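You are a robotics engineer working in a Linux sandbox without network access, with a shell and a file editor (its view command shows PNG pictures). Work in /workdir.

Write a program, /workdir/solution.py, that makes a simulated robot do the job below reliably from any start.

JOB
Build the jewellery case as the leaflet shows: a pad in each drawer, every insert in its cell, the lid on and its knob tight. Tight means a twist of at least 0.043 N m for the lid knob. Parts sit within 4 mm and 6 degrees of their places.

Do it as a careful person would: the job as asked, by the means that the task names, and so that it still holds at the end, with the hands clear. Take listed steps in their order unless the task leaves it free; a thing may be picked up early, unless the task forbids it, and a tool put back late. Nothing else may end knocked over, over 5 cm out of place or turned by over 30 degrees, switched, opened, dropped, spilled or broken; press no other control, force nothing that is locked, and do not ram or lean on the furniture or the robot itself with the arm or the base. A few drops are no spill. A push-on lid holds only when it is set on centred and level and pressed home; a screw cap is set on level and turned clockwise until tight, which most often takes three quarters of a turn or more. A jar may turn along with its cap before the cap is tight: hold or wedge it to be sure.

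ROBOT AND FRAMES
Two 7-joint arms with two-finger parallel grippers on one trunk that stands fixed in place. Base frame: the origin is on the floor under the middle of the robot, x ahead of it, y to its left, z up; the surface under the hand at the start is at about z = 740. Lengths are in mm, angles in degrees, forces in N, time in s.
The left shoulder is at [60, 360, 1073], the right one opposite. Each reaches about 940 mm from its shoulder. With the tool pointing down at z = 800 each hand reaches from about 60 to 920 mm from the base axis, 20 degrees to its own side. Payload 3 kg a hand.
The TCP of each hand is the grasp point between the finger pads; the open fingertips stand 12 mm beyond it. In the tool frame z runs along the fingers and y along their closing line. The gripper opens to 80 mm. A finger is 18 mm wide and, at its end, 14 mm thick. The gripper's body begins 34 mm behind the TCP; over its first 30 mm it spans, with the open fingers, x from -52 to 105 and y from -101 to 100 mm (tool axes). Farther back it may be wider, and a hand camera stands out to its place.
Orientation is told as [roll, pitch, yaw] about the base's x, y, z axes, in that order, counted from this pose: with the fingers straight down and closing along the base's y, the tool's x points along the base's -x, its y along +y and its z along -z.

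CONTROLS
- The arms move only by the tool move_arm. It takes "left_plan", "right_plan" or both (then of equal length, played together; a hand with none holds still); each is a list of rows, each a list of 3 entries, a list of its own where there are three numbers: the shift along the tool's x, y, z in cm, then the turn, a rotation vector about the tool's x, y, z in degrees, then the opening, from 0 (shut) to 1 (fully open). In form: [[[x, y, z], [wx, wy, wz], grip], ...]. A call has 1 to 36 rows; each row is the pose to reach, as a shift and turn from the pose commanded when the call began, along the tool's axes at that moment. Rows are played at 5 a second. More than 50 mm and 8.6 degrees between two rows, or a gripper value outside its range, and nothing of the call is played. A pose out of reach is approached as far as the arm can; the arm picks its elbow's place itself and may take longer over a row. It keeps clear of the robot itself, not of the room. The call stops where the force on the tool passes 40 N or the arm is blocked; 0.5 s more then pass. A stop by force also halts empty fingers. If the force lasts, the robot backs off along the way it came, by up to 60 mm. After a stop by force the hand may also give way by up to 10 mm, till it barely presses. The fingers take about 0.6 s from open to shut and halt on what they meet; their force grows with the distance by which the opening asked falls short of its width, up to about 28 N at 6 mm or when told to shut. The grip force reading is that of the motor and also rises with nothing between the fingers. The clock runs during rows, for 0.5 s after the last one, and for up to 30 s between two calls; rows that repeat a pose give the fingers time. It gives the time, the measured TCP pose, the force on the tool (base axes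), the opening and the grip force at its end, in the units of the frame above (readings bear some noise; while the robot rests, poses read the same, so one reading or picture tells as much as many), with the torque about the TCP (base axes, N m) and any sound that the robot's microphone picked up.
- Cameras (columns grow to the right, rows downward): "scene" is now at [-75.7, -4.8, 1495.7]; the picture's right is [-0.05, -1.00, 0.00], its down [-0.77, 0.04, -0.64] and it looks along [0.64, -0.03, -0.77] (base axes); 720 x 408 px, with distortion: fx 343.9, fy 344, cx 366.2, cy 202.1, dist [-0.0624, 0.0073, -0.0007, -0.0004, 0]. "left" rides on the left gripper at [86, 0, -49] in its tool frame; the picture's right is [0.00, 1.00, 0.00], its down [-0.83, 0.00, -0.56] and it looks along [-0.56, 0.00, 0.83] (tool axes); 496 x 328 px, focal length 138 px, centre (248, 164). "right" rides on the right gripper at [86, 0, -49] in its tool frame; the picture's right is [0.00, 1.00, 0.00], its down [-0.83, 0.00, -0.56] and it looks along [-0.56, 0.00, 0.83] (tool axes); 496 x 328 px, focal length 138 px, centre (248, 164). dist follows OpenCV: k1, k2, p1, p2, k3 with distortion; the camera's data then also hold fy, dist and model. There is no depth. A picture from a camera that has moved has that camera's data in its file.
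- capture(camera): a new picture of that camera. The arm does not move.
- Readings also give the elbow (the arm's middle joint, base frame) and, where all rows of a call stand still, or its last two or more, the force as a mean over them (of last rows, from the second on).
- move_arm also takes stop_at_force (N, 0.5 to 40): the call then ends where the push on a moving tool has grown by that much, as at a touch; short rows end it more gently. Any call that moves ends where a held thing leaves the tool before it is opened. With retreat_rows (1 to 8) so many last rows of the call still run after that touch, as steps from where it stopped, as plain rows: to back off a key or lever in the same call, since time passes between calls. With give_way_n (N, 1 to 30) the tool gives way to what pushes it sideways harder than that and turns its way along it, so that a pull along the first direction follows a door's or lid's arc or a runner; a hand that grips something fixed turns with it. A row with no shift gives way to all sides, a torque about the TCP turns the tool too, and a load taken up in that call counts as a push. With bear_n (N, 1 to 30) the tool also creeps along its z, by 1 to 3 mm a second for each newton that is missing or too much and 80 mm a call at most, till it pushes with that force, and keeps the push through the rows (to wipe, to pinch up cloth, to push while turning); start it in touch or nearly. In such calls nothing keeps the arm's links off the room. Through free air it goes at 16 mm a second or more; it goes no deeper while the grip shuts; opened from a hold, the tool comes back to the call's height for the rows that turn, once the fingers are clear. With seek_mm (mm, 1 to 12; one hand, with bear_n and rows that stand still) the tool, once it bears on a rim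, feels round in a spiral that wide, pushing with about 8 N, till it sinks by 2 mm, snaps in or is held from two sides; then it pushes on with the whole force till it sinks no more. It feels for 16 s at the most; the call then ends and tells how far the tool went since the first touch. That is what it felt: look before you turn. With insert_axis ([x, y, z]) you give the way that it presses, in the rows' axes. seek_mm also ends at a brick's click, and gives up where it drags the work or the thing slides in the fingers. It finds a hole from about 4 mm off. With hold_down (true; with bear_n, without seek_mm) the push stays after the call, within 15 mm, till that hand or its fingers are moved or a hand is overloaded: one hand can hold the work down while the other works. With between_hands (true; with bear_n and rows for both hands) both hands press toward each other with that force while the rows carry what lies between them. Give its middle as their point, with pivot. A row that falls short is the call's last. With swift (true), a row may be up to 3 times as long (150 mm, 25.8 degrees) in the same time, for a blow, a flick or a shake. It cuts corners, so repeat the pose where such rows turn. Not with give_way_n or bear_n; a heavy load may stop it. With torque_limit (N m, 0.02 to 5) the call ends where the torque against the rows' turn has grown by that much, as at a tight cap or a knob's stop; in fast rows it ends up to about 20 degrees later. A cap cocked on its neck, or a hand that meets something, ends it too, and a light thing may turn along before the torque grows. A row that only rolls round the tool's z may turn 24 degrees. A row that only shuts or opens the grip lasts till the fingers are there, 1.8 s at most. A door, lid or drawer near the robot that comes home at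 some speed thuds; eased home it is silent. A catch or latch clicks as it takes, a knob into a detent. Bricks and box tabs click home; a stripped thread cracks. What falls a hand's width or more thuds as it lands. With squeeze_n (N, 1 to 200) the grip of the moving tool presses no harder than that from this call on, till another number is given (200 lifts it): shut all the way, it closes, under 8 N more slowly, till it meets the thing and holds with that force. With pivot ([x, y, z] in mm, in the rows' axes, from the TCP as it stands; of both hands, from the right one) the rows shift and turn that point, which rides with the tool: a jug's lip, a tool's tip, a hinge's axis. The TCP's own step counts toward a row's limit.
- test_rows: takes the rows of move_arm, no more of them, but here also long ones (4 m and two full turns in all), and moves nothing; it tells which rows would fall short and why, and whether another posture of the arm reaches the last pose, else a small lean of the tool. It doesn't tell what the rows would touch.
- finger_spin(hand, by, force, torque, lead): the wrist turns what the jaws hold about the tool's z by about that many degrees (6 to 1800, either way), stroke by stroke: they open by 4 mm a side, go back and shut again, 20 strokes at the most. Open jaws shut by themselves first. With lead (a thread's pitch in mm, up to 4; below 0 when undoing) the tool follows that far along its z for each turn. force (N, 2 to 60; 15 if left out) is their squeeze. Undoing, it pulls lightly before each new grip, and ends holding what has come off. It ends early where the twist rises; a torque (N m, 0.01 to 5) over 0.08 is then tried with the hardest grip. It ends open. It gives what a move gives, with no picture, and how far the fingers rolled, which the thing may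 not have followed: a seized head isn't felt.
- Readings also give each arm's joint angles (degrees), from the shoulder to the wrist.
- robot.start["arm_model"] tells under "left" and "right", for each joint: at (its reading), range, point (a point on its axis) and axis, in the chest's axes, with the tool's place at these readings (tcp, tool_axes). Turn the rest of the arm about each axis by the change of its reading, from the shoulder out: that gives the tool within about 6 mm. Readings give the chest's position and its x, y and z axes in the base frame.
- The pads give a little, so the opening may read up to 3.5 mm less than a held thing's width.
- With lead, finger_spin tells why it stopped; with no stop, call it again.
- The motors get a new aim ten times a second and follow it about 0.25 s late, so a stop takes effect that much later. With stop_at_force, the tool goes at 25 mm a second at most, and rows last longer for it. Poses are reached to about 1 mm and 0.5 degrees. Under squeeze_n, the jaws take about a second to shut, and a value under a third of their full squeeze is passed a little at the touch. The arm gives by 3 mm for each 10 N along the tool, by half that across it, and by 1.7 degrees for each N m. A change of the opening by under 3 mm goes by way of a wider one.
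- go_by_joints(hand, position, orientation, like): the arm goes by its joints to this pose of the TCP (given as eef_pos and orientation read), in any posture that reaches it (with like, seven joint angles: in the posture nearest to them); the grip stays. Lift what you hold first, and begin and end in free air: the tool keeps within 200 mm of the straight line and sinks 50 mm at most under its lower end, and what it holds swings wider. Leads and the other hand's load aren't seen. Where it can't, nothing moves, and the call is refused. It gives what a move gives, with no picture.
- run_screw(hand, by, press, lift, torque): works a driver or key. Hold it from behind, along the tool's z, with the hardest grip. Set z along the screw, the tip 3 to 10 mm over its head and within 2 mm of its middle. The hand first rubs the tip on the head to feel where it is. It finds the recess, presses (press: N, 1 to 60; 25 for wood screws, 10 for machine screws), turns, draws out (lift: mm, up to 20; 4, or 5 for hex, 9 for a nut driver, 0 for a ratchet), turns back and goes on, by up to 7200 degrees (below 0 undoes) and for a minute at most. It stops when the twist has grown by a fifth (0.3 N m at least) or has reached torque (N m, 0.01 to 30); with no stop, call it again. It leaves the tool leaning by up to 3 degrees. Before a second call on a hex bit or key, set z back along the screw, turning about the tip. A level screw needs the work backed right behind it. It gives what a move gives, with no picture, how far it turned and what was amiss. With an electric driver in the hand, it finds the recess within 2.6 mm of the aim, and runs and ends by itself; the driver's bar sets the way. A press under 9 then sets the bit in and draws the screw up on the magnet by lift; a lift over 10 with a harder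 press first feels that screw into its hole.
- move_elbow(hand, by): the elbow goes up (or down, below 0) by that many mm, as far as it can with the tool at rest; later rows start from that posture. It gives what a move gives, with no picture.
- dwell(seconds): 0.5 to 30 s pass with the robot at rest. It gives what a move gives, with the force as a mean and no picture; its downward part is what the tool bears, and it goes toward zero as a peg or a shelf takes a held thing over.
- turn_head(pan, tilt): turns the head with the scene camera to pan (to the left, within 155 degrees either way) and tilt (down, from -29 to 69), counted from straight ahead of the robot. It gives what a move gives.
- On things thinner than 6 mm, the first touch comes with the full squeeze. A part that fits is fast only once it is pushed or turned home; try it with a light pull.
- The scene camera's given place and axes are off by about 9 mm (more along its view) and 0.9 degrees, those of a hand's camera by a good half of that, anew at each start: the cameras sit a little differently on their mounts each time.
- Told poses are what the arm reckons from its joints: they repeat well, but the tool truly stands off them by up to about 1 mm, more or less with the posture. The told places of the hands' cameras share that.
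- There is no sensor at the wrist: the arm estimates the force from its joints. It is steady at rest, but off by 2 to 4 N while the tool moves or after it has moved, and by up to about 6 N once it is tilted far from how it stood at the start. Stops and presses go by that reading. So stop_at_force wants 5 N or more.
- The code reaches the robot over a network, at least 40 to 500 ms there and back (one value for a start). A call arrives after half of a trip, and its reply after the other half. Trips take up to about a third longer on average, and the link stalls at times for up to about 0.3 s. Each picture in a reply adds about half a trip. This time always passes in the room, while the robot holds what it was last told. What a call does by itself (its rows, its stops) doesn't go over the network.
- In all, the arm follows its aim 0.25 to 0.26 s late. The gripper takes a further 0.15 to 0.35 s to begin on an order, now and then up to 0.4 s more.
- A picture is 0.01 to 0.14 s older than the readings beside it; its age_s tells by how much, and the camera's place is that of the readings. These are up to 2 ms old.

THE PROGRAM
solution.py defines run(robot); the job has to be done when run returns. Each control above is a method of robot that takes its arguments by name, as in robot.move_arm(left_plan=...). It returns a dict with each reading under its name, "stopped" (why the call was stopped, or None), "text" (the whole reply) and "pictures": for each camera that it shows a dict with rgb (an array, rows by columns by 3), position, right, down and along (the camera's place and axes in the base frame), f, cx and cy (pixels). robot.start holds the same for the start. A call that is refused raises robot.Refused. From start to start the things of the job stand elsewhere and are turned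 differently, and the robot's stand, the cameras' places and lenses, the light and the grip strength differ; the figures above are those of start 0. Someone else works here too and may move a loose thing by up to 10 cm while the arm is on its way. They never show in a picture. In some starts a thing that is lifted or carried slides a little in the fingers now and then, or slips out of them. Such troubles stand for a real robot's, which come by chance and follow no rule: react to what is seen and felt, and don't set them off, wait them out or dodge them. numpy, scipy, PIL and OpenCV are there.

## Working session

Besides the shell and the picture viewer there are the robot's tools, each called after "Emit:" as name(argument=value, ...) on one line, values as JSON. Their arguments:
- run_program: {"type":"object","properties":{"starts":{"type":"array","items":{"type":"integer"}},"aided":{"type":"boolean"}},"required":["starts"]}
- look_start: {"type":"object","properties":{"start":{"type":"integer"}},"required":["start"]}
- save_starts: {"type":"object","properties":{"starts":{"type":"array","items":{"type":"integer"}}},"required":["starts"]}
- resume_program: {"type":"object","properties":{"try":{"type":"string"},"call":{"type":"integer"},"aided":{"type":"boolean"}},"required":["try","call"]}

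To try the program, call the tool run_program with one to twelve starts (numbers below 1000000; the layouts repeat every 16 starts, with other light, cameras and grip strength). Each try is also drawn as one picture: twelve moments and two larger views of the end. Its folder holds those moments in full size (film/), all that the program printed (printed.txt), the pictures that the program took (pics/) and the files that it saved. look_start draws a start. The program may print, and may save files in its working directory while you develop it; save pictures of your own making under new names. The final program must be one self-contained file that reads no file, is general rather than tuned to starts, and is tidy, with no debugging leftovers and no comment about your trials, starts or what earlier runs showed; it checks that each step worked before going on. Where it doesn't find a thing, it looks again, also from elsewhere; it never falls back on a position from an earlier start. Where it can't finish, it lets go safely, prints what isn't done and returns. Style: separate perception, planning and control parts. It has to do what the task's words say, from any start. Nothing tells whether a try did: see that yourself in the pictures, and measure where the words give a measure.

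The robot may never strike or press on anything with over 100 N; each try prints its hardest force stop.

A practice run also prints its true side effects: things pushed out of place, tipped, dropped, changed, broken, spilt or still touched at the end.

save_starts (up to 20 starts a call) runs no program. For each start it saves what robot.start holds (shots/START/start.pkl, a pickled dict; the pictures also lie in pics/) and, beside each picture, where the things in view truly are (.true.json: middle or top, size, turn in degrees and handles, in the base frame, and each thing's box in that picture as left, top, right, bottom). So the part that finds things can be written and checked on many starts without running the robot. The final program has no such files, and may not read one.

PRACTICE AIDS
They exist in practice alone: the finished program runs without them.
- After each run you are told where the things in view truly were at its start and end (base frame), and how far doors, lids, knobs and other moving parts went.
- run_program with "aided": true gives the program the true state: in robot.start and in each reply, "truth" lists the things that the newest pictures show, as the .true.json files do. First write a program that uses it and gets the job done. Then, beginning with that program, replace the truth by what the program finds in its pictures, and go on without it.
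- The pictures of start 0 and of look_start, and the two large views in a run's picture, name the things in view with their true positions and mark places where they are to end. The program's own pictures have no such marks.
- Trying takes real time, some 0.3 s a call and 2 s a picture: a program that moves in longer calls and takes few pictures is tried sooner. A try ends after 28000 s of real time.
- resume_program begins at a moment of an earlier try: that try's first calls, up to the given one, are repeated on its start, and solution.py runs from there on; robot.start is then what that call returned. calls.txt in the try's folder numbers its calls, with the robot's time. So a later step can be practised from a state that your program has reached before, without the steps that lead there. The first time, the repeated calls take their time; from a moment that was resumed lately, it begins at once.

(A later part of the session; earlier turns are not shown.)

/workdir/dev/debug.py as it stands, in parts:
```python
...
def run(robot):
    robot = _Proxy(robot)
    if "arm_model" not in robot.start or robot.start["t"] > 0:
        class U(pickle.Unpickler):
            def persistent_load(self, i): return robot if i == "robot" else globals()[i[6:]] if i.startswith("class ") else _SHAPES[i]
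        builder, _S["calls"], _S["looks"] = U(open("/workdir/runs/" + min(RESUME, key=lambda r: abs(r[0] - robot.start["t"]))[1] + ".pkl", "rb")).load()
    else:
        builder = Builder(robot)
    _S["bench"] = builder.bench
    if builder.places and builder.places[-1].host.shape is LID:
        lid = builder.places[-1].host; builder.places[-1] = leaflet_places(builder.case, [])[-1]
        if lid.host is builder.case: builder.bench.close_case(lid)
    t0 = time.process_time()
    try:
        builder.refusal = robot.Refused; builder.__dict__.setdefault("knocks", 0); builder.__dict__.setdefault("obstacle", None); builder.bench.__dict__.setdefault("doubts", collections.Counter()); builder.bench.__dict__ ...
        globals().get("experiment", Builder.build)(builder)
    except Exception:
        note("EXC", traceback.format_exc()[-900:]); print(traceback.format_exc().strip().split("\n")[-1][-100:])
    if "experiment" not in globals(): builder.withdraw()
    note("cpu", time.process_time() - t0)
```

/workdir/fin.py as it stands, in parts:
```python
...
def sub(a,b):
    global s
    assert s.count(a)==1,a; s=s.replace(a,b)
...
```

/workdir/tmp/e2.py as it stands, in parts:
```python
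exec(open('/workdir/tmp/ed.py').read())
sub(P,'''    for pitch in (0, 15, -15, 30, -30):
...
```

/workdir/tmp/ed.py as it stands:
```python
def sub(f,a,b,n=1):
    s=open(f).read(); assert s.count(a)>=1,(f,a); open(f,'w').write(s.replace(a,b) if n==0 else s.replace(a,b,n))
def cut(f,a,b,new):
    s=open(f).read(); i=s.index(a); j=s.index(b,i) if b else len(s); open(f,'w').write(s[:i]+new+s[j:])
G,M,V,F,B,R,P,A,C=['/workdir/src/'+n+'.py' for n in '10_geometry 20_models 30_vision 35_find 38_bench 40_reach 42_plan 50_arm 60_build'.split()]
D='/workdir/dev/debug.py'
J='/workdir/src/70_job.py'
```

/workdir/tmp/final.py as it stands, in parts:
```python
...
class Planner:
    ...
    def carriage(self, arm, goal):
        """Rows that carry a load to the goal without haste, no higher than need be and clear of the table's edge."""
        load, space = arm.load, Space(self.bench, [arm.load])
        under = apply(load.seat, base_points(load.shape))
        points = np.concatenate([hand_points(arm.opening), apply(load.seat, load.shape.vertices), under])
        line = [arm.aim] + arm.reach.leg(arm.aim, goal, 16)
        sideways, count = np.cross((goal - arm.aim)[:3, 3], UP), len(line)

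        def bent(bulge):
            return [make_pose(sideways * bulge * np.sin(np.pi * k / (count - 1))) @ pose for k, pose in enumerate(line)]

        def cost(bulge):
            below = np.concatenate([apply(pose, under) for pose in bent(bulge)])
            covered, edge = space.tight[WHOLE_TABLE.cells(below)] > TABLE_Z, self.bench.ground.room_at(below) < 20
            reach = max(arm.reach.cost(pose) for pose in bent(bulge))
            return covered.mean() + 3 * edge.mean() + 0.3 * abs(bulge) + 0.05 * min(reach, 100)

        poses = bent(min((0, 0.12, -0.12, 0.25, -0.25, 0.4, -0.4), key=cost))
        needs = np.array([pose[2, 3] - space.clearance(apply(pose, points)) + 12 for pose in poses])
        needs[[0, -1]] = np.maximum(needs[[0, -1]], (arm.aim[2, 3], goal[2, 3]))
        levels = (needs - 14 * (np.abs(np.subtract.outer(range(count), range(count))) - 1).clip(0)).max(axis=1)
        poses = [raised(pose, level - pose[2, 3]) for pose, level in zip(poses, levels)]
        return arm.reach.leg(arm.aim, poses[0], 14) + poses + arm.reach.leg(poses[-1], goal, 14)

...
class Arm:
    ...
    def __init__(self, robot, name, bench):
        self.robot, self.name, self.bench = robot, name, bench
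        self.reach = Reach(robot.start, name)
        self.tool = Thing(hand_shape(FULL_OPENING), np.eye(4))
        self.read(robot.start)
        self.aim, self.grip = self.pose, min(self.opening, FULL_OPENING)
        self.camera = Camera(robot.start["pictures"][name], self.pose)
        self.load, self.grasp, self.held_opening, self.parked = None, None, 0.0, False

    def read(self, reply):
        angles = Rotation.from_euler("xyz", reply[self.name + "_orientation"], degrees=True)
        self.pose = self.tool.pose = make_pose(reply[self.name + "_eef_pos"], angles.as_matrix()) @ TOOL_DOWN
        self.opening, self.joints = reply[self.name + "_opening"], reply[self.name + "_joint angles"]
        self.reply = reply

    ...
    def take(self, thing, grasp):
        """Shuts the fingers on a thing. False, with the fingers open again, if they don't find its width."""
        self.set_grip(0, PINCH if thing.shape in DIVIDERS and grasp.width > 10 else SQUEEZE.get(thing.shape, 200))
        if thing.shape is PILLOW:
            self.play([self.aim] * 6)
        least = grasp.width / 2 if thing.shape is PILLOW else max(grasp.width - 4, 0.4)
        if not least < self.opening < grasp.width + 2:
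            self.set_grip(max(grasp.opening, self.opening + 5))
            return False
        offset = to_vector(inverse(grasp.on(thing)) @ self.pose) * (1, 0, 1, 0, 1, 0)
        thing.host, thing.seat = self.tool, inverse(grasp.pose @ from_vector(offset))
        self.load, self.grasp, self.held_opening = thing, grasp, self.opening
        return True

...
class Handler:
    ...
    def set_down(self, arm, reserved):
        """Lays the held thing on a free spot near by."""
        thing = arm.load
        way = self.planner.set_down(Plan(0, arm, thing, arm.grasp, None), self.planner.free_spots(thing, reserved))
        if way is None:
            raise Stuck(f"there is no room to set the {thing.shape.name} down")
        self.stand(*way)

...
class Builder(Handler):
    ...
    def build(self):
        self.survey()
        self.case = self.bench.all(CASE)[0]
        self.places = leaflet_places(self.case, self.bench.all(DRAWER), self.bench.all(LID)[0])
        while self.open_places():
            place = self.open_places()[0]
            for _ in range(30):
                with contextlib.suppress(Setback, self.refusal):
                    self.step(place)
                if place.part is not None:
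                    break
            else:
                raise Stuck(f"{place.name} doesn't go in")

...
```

```bash
cd /workdir && cat > tmp/e.py <<'E'
exec(open('/workdir/tmp/ed.py').read())
sub(P,'''        """Rows that carry a load to the goal without haste, no higher than need be and clear of the table's edge."""
''','''        """Rows that carry a load to the goal without haste, no higher than need be and clear of the table's edge.

        They are at the needed height some rows early and leave it as late, more of them if the load may have shifted."""
''')
sub(P,'''        levels = (needs - 14 * (np.abs(np.subtract.outer(range(count), range(count))) - 1).clip(0)).max(axis=1)
''','''        rows_apart = np.abs(np.subtract.outer(range(count), range(count)))
        levels = (needs - 14 * (rows_apart - (4 if arm.load_in_doubt else 1)).clip(0)).max(axis=1)
''')
sub(A,'''        self.load, self.grasp, self.held_opening, self.parked = None, None, 0.0, False
''','''        self.load, self.grasp, self.held_opening, self.load_in_doubt = None, None, 0.0, False
        self.parked = False
''')
sub(A,'''        self.load, self.grasp, self.held_opening = thing, grasp, self.opening
''','''        self.load, self.grasp, self.held_opening, self.load_in_doubt = thing, grasp, self.opening, False
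''')
sub(C,'''        """Lays the held thing on a free spot near by."""
        thing = arm.load
''','''        """Lays a thing that is still held after a setback on a free spot near by."""
        thing, arm.load_in_doubt = arm.load, True
''')
sub(D,'''[a.reach.__dict__.setdefault("missed", []) for a in builder.arms]''','''[(a.reach.__dict__.setdefault("missed", []), a.__dict__.setdefault("load_in_doubt", False)) for a in builder.arms]''')
E
python tmp/e.py; sed -i 's/, self.bench.all(LID)\[0\])/)/' fin.py; python fin.py tmp/final.py; sed -n 1,420p tmp/final.py
```

```text
used once: [] attrs never read: set()
undefined: set()
2756 lines; longer than 120: 100 130: 38 140: 11
"""Builds the jewellery case of the leaflet with two arms and their hand cameras.

The file has five parts: geometry, the models of the parts, perception (finding and measuring
things in pictures), planning (grasps, free places, reach) and control (moves and the job's steps).
Lengths are in mm. A pose is a 4 x 4 matrix; a part's origin is the middle of its underside.
"""
import collections
import contextlib
import itertools

import cv2
import numpy as np
from scipy import ndimage
from scipy.spatial import ConvexHull
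from scipy.spatial.distance import cdist
from scipy.spatial.transform import Rotation

# ======================================================================================== geometry

TOOL_DOWN = np.diag([-1.0, 1.0, -1.0, 1.0])
UP = np.array([0.0, 0.0, 1.0])


def make_pose(position=(0, 0, 0), rotation=np.eye(3)):
    pose = np.eye(4)
    pose[:3, :3], pose[:3, 3] = rotation, position
    return pose


def shift(x=0.0, y=0.0, z=0.0):
    return make_pose((x, y, z))


def turn(x=0.0, y=0.0, z=0.0):
    """The pose of a rotation vector in degrees."""
    return make_pose(rotation=Rotation.from_rotvec(np.radians([x, y, z])).as_matrix())


def standing(x, y, z, yaw):
    return shift(x, y, z) @ turn(z=yaw)


def inverse(pose):
    return make_pose(-pose[:3, :3].T @ pose[:3, 3], pose[:3, :3].T)


def apply(pose, points):
    return np.asarray(points, float) @ pose[:3, :3].T + pose[:3, 3]


def to_vector(pose):
    """Shift (mm) and rotation vector (degrees) of a pose, as six numbers."""
    return np.r_[pose[:3, 3], np.degrees(Rotation.from_matrix(pose[:3, :3]).as_rotvec())]


def from_vector(vector):
    return shift(*vector[:3]) @ turn(*vector[3:])


def yaw_of(pose):
    return float(np.degrees(np.arctan2(pose[1, 0], pose[0, 0])))


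def tilt_of(pose):
    return float(np.degrees(np.arccos(np.clip(pose[2, 2], -1, 1))))


def wrap(angle, period=360.0):
    return (angle + period / 2) % period - period / 2


def gap(a, b):
    """Distance (mm) and angle (degrees) between two poses."""
    step = to_vector(inverse(a) @ b)
    return float(np.linalg.norm(step[:3])), float(np.linalg.norm(step[3:]))


def close(a, b, distance, angle):
    return bool(np.all(np.less(gap(a, b), (distance, angle))))


def between(a, b, share):
    return a @ from_vector(to_vector(inverse(a) @ b) * share)


def raised(pose, height):
    return shift(z=height) @ pose


def at_height(pose, z):
    return raised(pose, z - pose[2, 3])


class Solid:
    """A convex body of one colour."""

    def __init__(self, vertices, colour):
        self.vertices, self.colour = np.asarray(vertices, float), colour
        self.planes = np.unique(ConvexHull(self.vertices).equations.round(6), axis=0)

    def depths(self, origin, rays):
        """How far along each ray the body begins; infinite where the ray misses it."""
        rate = rays @ self.planes[:, :3].T
        rate[np.abs(rate) < 1e-12] = 1e-12
        reach = -(self.planes[:, :3] @ origin + self.planes[:, 3]) / rate
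        enter = np.where(rate < 0, reach, -np.inf).max(axis=1)
        leave = np.where(rate > 0, reach, np.inf).min(axis=1)
        return np.where((enter <= leave) & (enter > 0), enter, np.inf)


def span(extent):
    return (-extent / 2, extent / 2) if np.isscalar(extent) else extent


def box(x, y, z, colour):
    """A box; each extent is a pair of bounds or a width about zero."""
    return Solid(list(itertools.product(span(x), span(y), span(z))), colour)


def turned_body(profile, colour, sides=24):
    """A body of revolution about z from (radius, z) pairs."""
    angles = np.linspace(0, 2 * np.pi, sides, endpoint=False)
    return Solid([(r * np.cos(a), r * np.sin(a), z) for r, z in profile for a in angles], colour)


def frame(outer, inner, z, colour):
    """Four walls between an outer and an inner rectangle."""
    (ox, oy), (ix, iy) = outer, inner
    return ([box(ox, sorted((s * iy / 2, s * oy / 2)), z, colour) for s in (-1, 1)]
            + [box(sorted((s * ix / 2, s * ox / 2)), iy, z, colour) for s in (-1, 1)])


def tool_pose(position, yaw, pitch=0.0):
    """The tool pointing down and turned by yaw; a positive pitch lifts the camera's side."""
    return make_pose(position) @ turn(z=yaw) @ turn(y=pitch) @ TOOL_DOWN


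def way_up(tool):
    """The steepest direction in which open fingers come off what is between them."""
    direction = UP - tool[2, 1] * tool[:3, 1]
    return direction / np.linalg.norm(direction)


def tool_yaw(pose):
    axes = pose @ TOOL_DOWN
    return float(np.degrees(np.arctan2(axes[1, 0] - axes[0, 1], axes[0, 0] + axes[1, 1])))

# ========================================================================================== models

TABLE_Z = 740.0
TIP = 12.0              # the fingertips stand this far beyond the TCP
FULL_OPENING = 80.0


class Shape:
    """A kind of part: its solids, its main colour, the turns about z that leave it the same and the solids by which it is measured."""

    def __init__(self, name, solids, colour=None, symmetry=(0, 180), outlined=None):
        self.name, self.solids, self.colour, self.symmetry, self.outlined = name, solids, colour, symmetry, outlined or solids
        self.vertices = np.concatenate([solid.vertices for solid in solids])
        self.size = np.ptp(self.vertices, axis=0)
        self.height, self.middle = self.size[2], np.array([0, 0, self.size[2] / 2])
        self.radius = np.linalg.norm(self.vertices[:, :2], axis=1).max()


class Thing:
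    """A shape at a pose. A thing with a host (a drawer, the case, a hand) rides with it."""

    def __init__(self, shape, pose, host=None):
        self.shape, self.host, self.seat = shape, host, pose

    @property
    def pose(self):
        return self.seat if self.host is None else self.host.pose @ self.seat

    @pose.setter
    def pose(self, pose):
        self.seat = pose if self.host is None else inverse(self.host.pose) @ pose

    @property
    def position(self):
        return self.pose[:3, 3]

    @property
    def centre(self):
        return apply(self.pose, self.shape.middle)

    @property
    def carried(self):
        return self.host is not None and (self.host.shape.name == "hand" or self.host.carried)

    def ride(self, host):
        pose = self.pose
        self.host = host
        self.pose = pose

    def rides(self, other):
        return self.host is not None and (self.host is other or self.host.rides(other))


CASE_SIZE = np.array([167.8, 109.8, 68.6])
TRAY_FLOOR, SLOT_X, SLOT_WIDTH = 38.6, 26.5, 4.0
BAY_FLOOR, BAY_PITCH = 3.0, 55.0
DRAWER_SIZE, DRAWER_FLOOR = np.array([50.4, 105.8, 28.8]), 2.0
LID_TOP, STUD_TOP, LID_SEAT = 12.6, 21.5, 59.0
KNOB_HOME, THREAD_PITCH, THREAD_LENGTH = 13.0, 0.8, 3.1


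def case_shape():
    length, width, height = CASE_SIZE
    x, y, lining = length / 2 - 3, width / 2 - 3, (TRAY_FLOOR, height - 0.9)
    solids = frame((length, width), (2 * x, 2 * y), (0, height), "red") + [box(2 * x, 2 * y, (0, TRAY_FLOOR), "cream")]
    near, far = SLOT_X - SLOT_WIDTH / 2, SLOT_X + SLOT_WIDTH / 2
    for side in (-1, 1):
        for piece in ((-x, -far), (-near, near), (far, x)):
            solids.append(box(piece, sorted((side * y, side * (y - 3))), lining, "cream"))
        for piece in ((3 - y, -SLOT_WIDTH / 2), (SLOT_WIDTH / 2, y - 3)):
            solids.append(box(sorted((side * x, side * (x - 3))), piece, lining, "cream"))
    return Shape("case", solids, "red", (0,))


def drawer_shape():
    width, length, height = DRAWER_SIZE
    inner = (width - 3.5, length - 3.5)
    solids = frame((width, length), inner, (0, height), "red") + [box(*inner, (0, DRAWER_FLOOR), "grey")]
    solids += frame(inner, (inner[0] - 0.4, inner[1] - 0.4), (DRAWER_FLOOR, 16), "grey")
    for profile in ([(3, 0), (3, 6.8)], [(5.9, 6.8), (5.9, 10.7)]):
        handle = turned_body(profile, "wood", 16).vertices
        solids.append(Solid(apply(shift(0, -length / 2, 14.7) @ turn(x=90), handle), "wood"))
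    return Shape("drawer", solids, "red", (0,))


def lid_shape():
    solids = frame((174, 117), (153.4, 96.4), (LID_TOP - 3, LID_TOP), "red")
    solids += frame((174, 117), (169, 112), (0, LID_TOP - 3), "red")
    solids += [turned_body([(7.6, 12.4), (7.6, 13.0)], "wood"),
               turned_body([(2.5, 13.0), (2.5, STUD_TOP - 2), (0.7, STUD_TOP)], "wood", 12)]
    return Shape("lid", solids, "red")


def closed_case_shape():
    lid = [Solid(solid.vertices + LID_SEAT * UP, solid.colour) for solid in lid_shape().solids]
    return Shape("closed case", case_shape().solids + lid, "red", (0,), lid)


def knob_shape():
    solids = [turned_body([(6.9, 0), (6.9, 10.9)], "wood"),
              turned_body([(10.6, 10.9), (11.6, 11.9), (11.6, 21.9), (10.6, 22.9)], "wood")]
    return Shape("knob", solids, "wood", (0, 90, 180, 270))


def roll_shape():
    arc = [(7.25 * np.cos(a), 12.2 + 4.5 * np.sin(a)) for a in np.linspace(0, np.pi, 9)]
    section = [(-7.25, 0), (7.25, 0)] + arc
    return Shape("ring roll", [Solid([(x, y, z) for x in span(48.1) for y, z in section], "dark")], "dark")


def pillow_shape():
    size, radius = np.array([48.6, 46.3, 25.8]), 7.3
    angles = np.linspace(0, np.pi / 2, 4)
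    corner = np.array([(np.cos(e) * np.cos(a), np.cos(e) * np.sin(a), np.sin(e)) for e in angles for a in angles])
    vertices = np.concatenate([(size / 2 - radius + radius * corner) * signs
                               for signs in itertools.product((-1, 1), repeat=3)])
    return Shape("watch pillow", [Solid(np.unique(vertices.round(4), axis=0) + (0, 0, size[2] / 2), "pillow")], "pillow")


def hand_shape(opening):
    """The fingers and the gripper's body, a little larger than they are, in the tool frame."""
    outline = [(11, -2, 15), (11, 16, 15), (13, -2, -10), (13, 20, -10), (14, -2, -40), (14, 30, -40)]
    fingers = [Solid([(sign * x, side * (opening / 2 + y), z) for sign in (-1, 1) for x, y, z in outline], "hand")
               for side in (-1, 1)]
    return Shape("hand", fingers + [box((-52, 24), 210, (-100, -31), "hand")])


CASE, DRAWER, LID, KNOB = case_shape(), drawer_shape(), lid_shape(), knob_shape()
ROLL, PILLOW, CLOSED_CASE = roll_shape(), pillow_shape(), closed_case_shape()
CASES = (CASE, CLOSED_CASE)
PAD = Shape("drawer pad", [box(45.0, 100.4, (0, 15.7), "dark")], "dark")
STUD_PAD = Shape("stud pad", [box(47.9, 45.7, (0, 15.8), "blue")], "blue")
LONG_DIVIDER = Shape("long divider", [box(160.0, 2.4, (0, 28), "wood")], "wood")
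SHORT_DIVIDER = Shape("short divider", [box(102.3, 2.4, (0, 28), "wood")], "wood")
DIVIDERS = (LONG_DIVIDER, SHORT_DIVIDER)
RACK = Shape("rack", [box(84.4, 94.7, (0, 15), "wood")], "wood", (0,))
RACK_SEATS = [(LONG_DIVIDER, shift(0, 32, 5)), (SHORT_DIVIDER, shift(0, 0, 5)), (SHORT_DIVIDER, shift(0, -32, 5))]
FULL_RACK = Shape("full rack", RACK.solids + [Solid(apply(seat, shape.vertices), "wood") for shape, seat in RACK_SEATS],
                  "wood", (0,))

# ====================================================================================== perception


def soft(value, low, high):
    return np.clip((value - low) / (high - low), 0, 1)


def sample(image, points):
    """Bilinear samples of an image at an (n, m, 2) array of pixel positions."""
    points = points.astype(np.float32)
    return cv2.remap(image, points[..., 0], points[..., 1], cv2.INTER_LINEAR,
                     borderMode=cv2.BORDER_REPLICATE)


def told_pose(picture):
    axes = np.array([picture["right"], picture["down"], picture["along"]], float).T
    return make_pose(picture["position"], Rotation.from_matrix(axes).as_matrix())


class Camera:
    """A hand's camera: how it is said to sit on the tool, and how it is found to."""

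    def __init__(self, picture, tool):
        self.told_mount = inverse(tool) @ told_pose(picture)
        self.mount = self.told_mount


class View:
    """A picture with its camera, balanced so that the table is neutral and of brightness one."""

    def __init__(self, picture, camera, tool, opening, bench):
        rgb = np.asarray(picture["rgb"], np.float32)[..., :3]
        self.camera, self.f = camera, float(picture["f"])
        self.centre = np.array([picture["cx"], picture["cy"]], float) - 0.5
        self.tool = make_pose(tool[:3, 3], (told_pose(picture) @ inverse(camera.told_mount))[:3, :3])
        self.hand, self.beside_hand = [Thing(hand_shape(opening), self.tool)], None
        self.carried = {thing: Thing(thing.shape, thing.pose) for thing in bench.things if thing.carried}
        self.height, self.width = rgb.shape[:2]
        self.image = (rgb / self._table_colour(rgb, bench)).astype(np.float32)
        smooth = cv2.GaussianBlur(self.image, (0, 0), 0.6)
        self.gradients = [cv2.Scharr(smooth, cv2.CV_32F, *d, scale=1 / 32) for d in ((1, 0), (0, 1))]
        red, green, blue = np.moveaxis(smooth, 2, 0)
        self.brightness = smooth.mean(axis=2)
        redness = (red - green) / (red + green + 0.08)
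        warmth = (green - blue) / (green + blue + 0.08)
        red_line = cv2.morphologyEx(redness - warmth.clip(0), cv2.MORPH_TOPHAT, np.ones((5, 5), np.uint8))
        self.colours = {
            "red": np.maximum(soft(redness, 0.10, 0.24) * soft(-warmth, -0.08, -0.02),
                              soft(red_line, 0.025, 0.065) * soft(redness - warmth.clip(0), 0.01, 0.04) * soft(self.brightness, 0.35, 0.5)),
            "wood": soft((red - blue) / (red + blue + 0.08), 0.10, 0.20) * soft(warmth, 0.02, 0.07),
            "blue": soft((blue - red) / (blue + red + 0.08), 0.18, 0.32),
            "dark": soft(-smooth.max(axis=2), -0.45, -0.28) * soft(-np.abs(redness), -0.25, -0.13)
            * soft((red - blue) / (blue + red + 0.08), -0.3, -0.15),
        }
        self.brass = self.colours["wood"] * soft(self.brightness, 0.13, 0.25)

    @property
    def pose(self):
        return self.tool @ self.camera.mount

    def _table_colour(self, rgb, bench):
        """The usual colour of the pixels that look at the bare table."""
        rows, columns = np.mgrid[0:self.height:3, 0:self.width:3].reshape(2, -1)
        points = self.on_plane(np.c_[columns, rows], TABLE_Z)
        if bench.ground is None:
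            on_table = (points[:, 0] > 420) & (points[:, 0] < 800) & (np.abs(points[:, 1]) < 380)
        else:
            on_table = bench.ground.room_at(points) > 15
        for covers in (bench.things, ()):
            bare = on_table & (self.unhidden(covers)[rows, columns] > 0.9)
            if bare.sum() > 300:
                break
        pixels = rgb[rows, columns][bare if bare.sum() > 300 else slice(None)] + 1.0
        brightness = pixels.sum(axis=1)
        return np.median(pixels[brightness > 0.7 * np.median(brightness)], axis=0)

    def project(self, points):
        local = apply(inverse(self.pose), points)
        return local[..., :2] / np.maximum(local[..., 2:], 1.0) * self.f + self.centre

    def depth(self, points):
        return apply(inverse(self.pose), points)[..., 2]

    def rays(self, pixels):
        flat = (np.asarray(pixels, float) - self.centre) / self.f
        return np.concatenate([flat, np.ones_like(flat[..., :1])], axis=-1) @ self.pose[:3, :3].T

    def on_plane(self, pixels, z):
        rays = self.rays(pixels)
        return self.pose[:3, 3] + rays * (z - self.pose[2, 3]) / np.minimum(rays[..., 2:], -1e-3)

    def holds(self, pixels, margin=0.0):
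        return ((pixels >= margin) & (pixels <= np.array([self.width, self.height]) - 1 - margin)).all(axis=-1)

    def layer(self, colour):
        """How much each pixel has that colour. A pillow has the table's hue and only stands out as lighter."""
        if colour != "pillow":
            return self.colours[colour]
        plain = 1 - np.max(list(self.colours.values()), axis=0)
        around = cv2.GaussianBlur(self.brightness * plain, (0, 0), 16) / (cv2.GaussianBlur(plain, (0, 0), 16) + 1e-3)
        neutral = soft(-np.abs(self.image[..., 2] - self.image[..., 0]) / (self.brightness + 0.05), -0.2, -0.1)
        lighter = soft(self.brightness / (around + 0.01), 0.85, 1.3)
        return (plain * neutral * (lighter - 0.33) + 0.33).astype(np.float32)

    def unhidden(self, things=()):
        """One where neither the hand, nor what it holds, nor any of the things covers the picture."""
        if self.beside_hand is None:
            rows, columns = np.mgrid[0:self.height:4, 0:self.width:4] + 1.5
            free = np.isinf(self.first_hits(np.c_[columns.ravel(), rows.ravel()], self.hand)[0])
            self.beside_hand = cv2.resize(free.reshape(rows.shape).astype(np.float32), (self.width, self.height))
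        mask = self.beside_hand.copy()
        for thing in [thing for thing in things if not thing.carried] + list(self.carried.values()):
            corners = apply(thing.pose, thing.shape.vertices)
            if self.depth(corners).min() > 5:
                outline = cv2.convexHull(np.rint(self.project(corners)).astype(np.int32))
                cv2.polylines(cv2.fillConvexPoly(mask, outline, 0), [outline], True, 0, 3)
        return mask

    def first_hits(self, pixels, things):
        """Depth and colour of the nearest modelled solid at each pixel."""
        rays = self.rays(pixels)
        nearest, colour = np.full(len(pixels), np.inf), np.full(len(pixels), "table", dtype="U6")
        for thing in things:
            to_thing = inverse(thing.pose)
            origin, local_rays = apply(to_thing, self.pose[:3, 3]), rays @ to_thing[:3, :3].T
            for solid in thing.shape.solids:
                corners = apply(thing.pose, solid.vertices)
                depth, outline = self.depth(corners), self.project(corners)
                if depth.max() < 5:
                    continue
                near = np.arange(len(pixels))
                if depth.min() > 5:
                    near = near[((pixels >= outline.min(axis=0)) & (pixels <= outline.max(axis=0))).all(axis=1)]
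```

```bash
cd /workdir && python fin.py && cp -r src src_034 && grep -n "\.force\b\|_S\[\|RESUME" solution.py; python -c "
import ast;ast.parse(open('solution.py').read())"
```

```text
used once: [] attrs never read: set()
undefined: set()
2756 lines; longer than 120: 100 130: 38 140: 11
```

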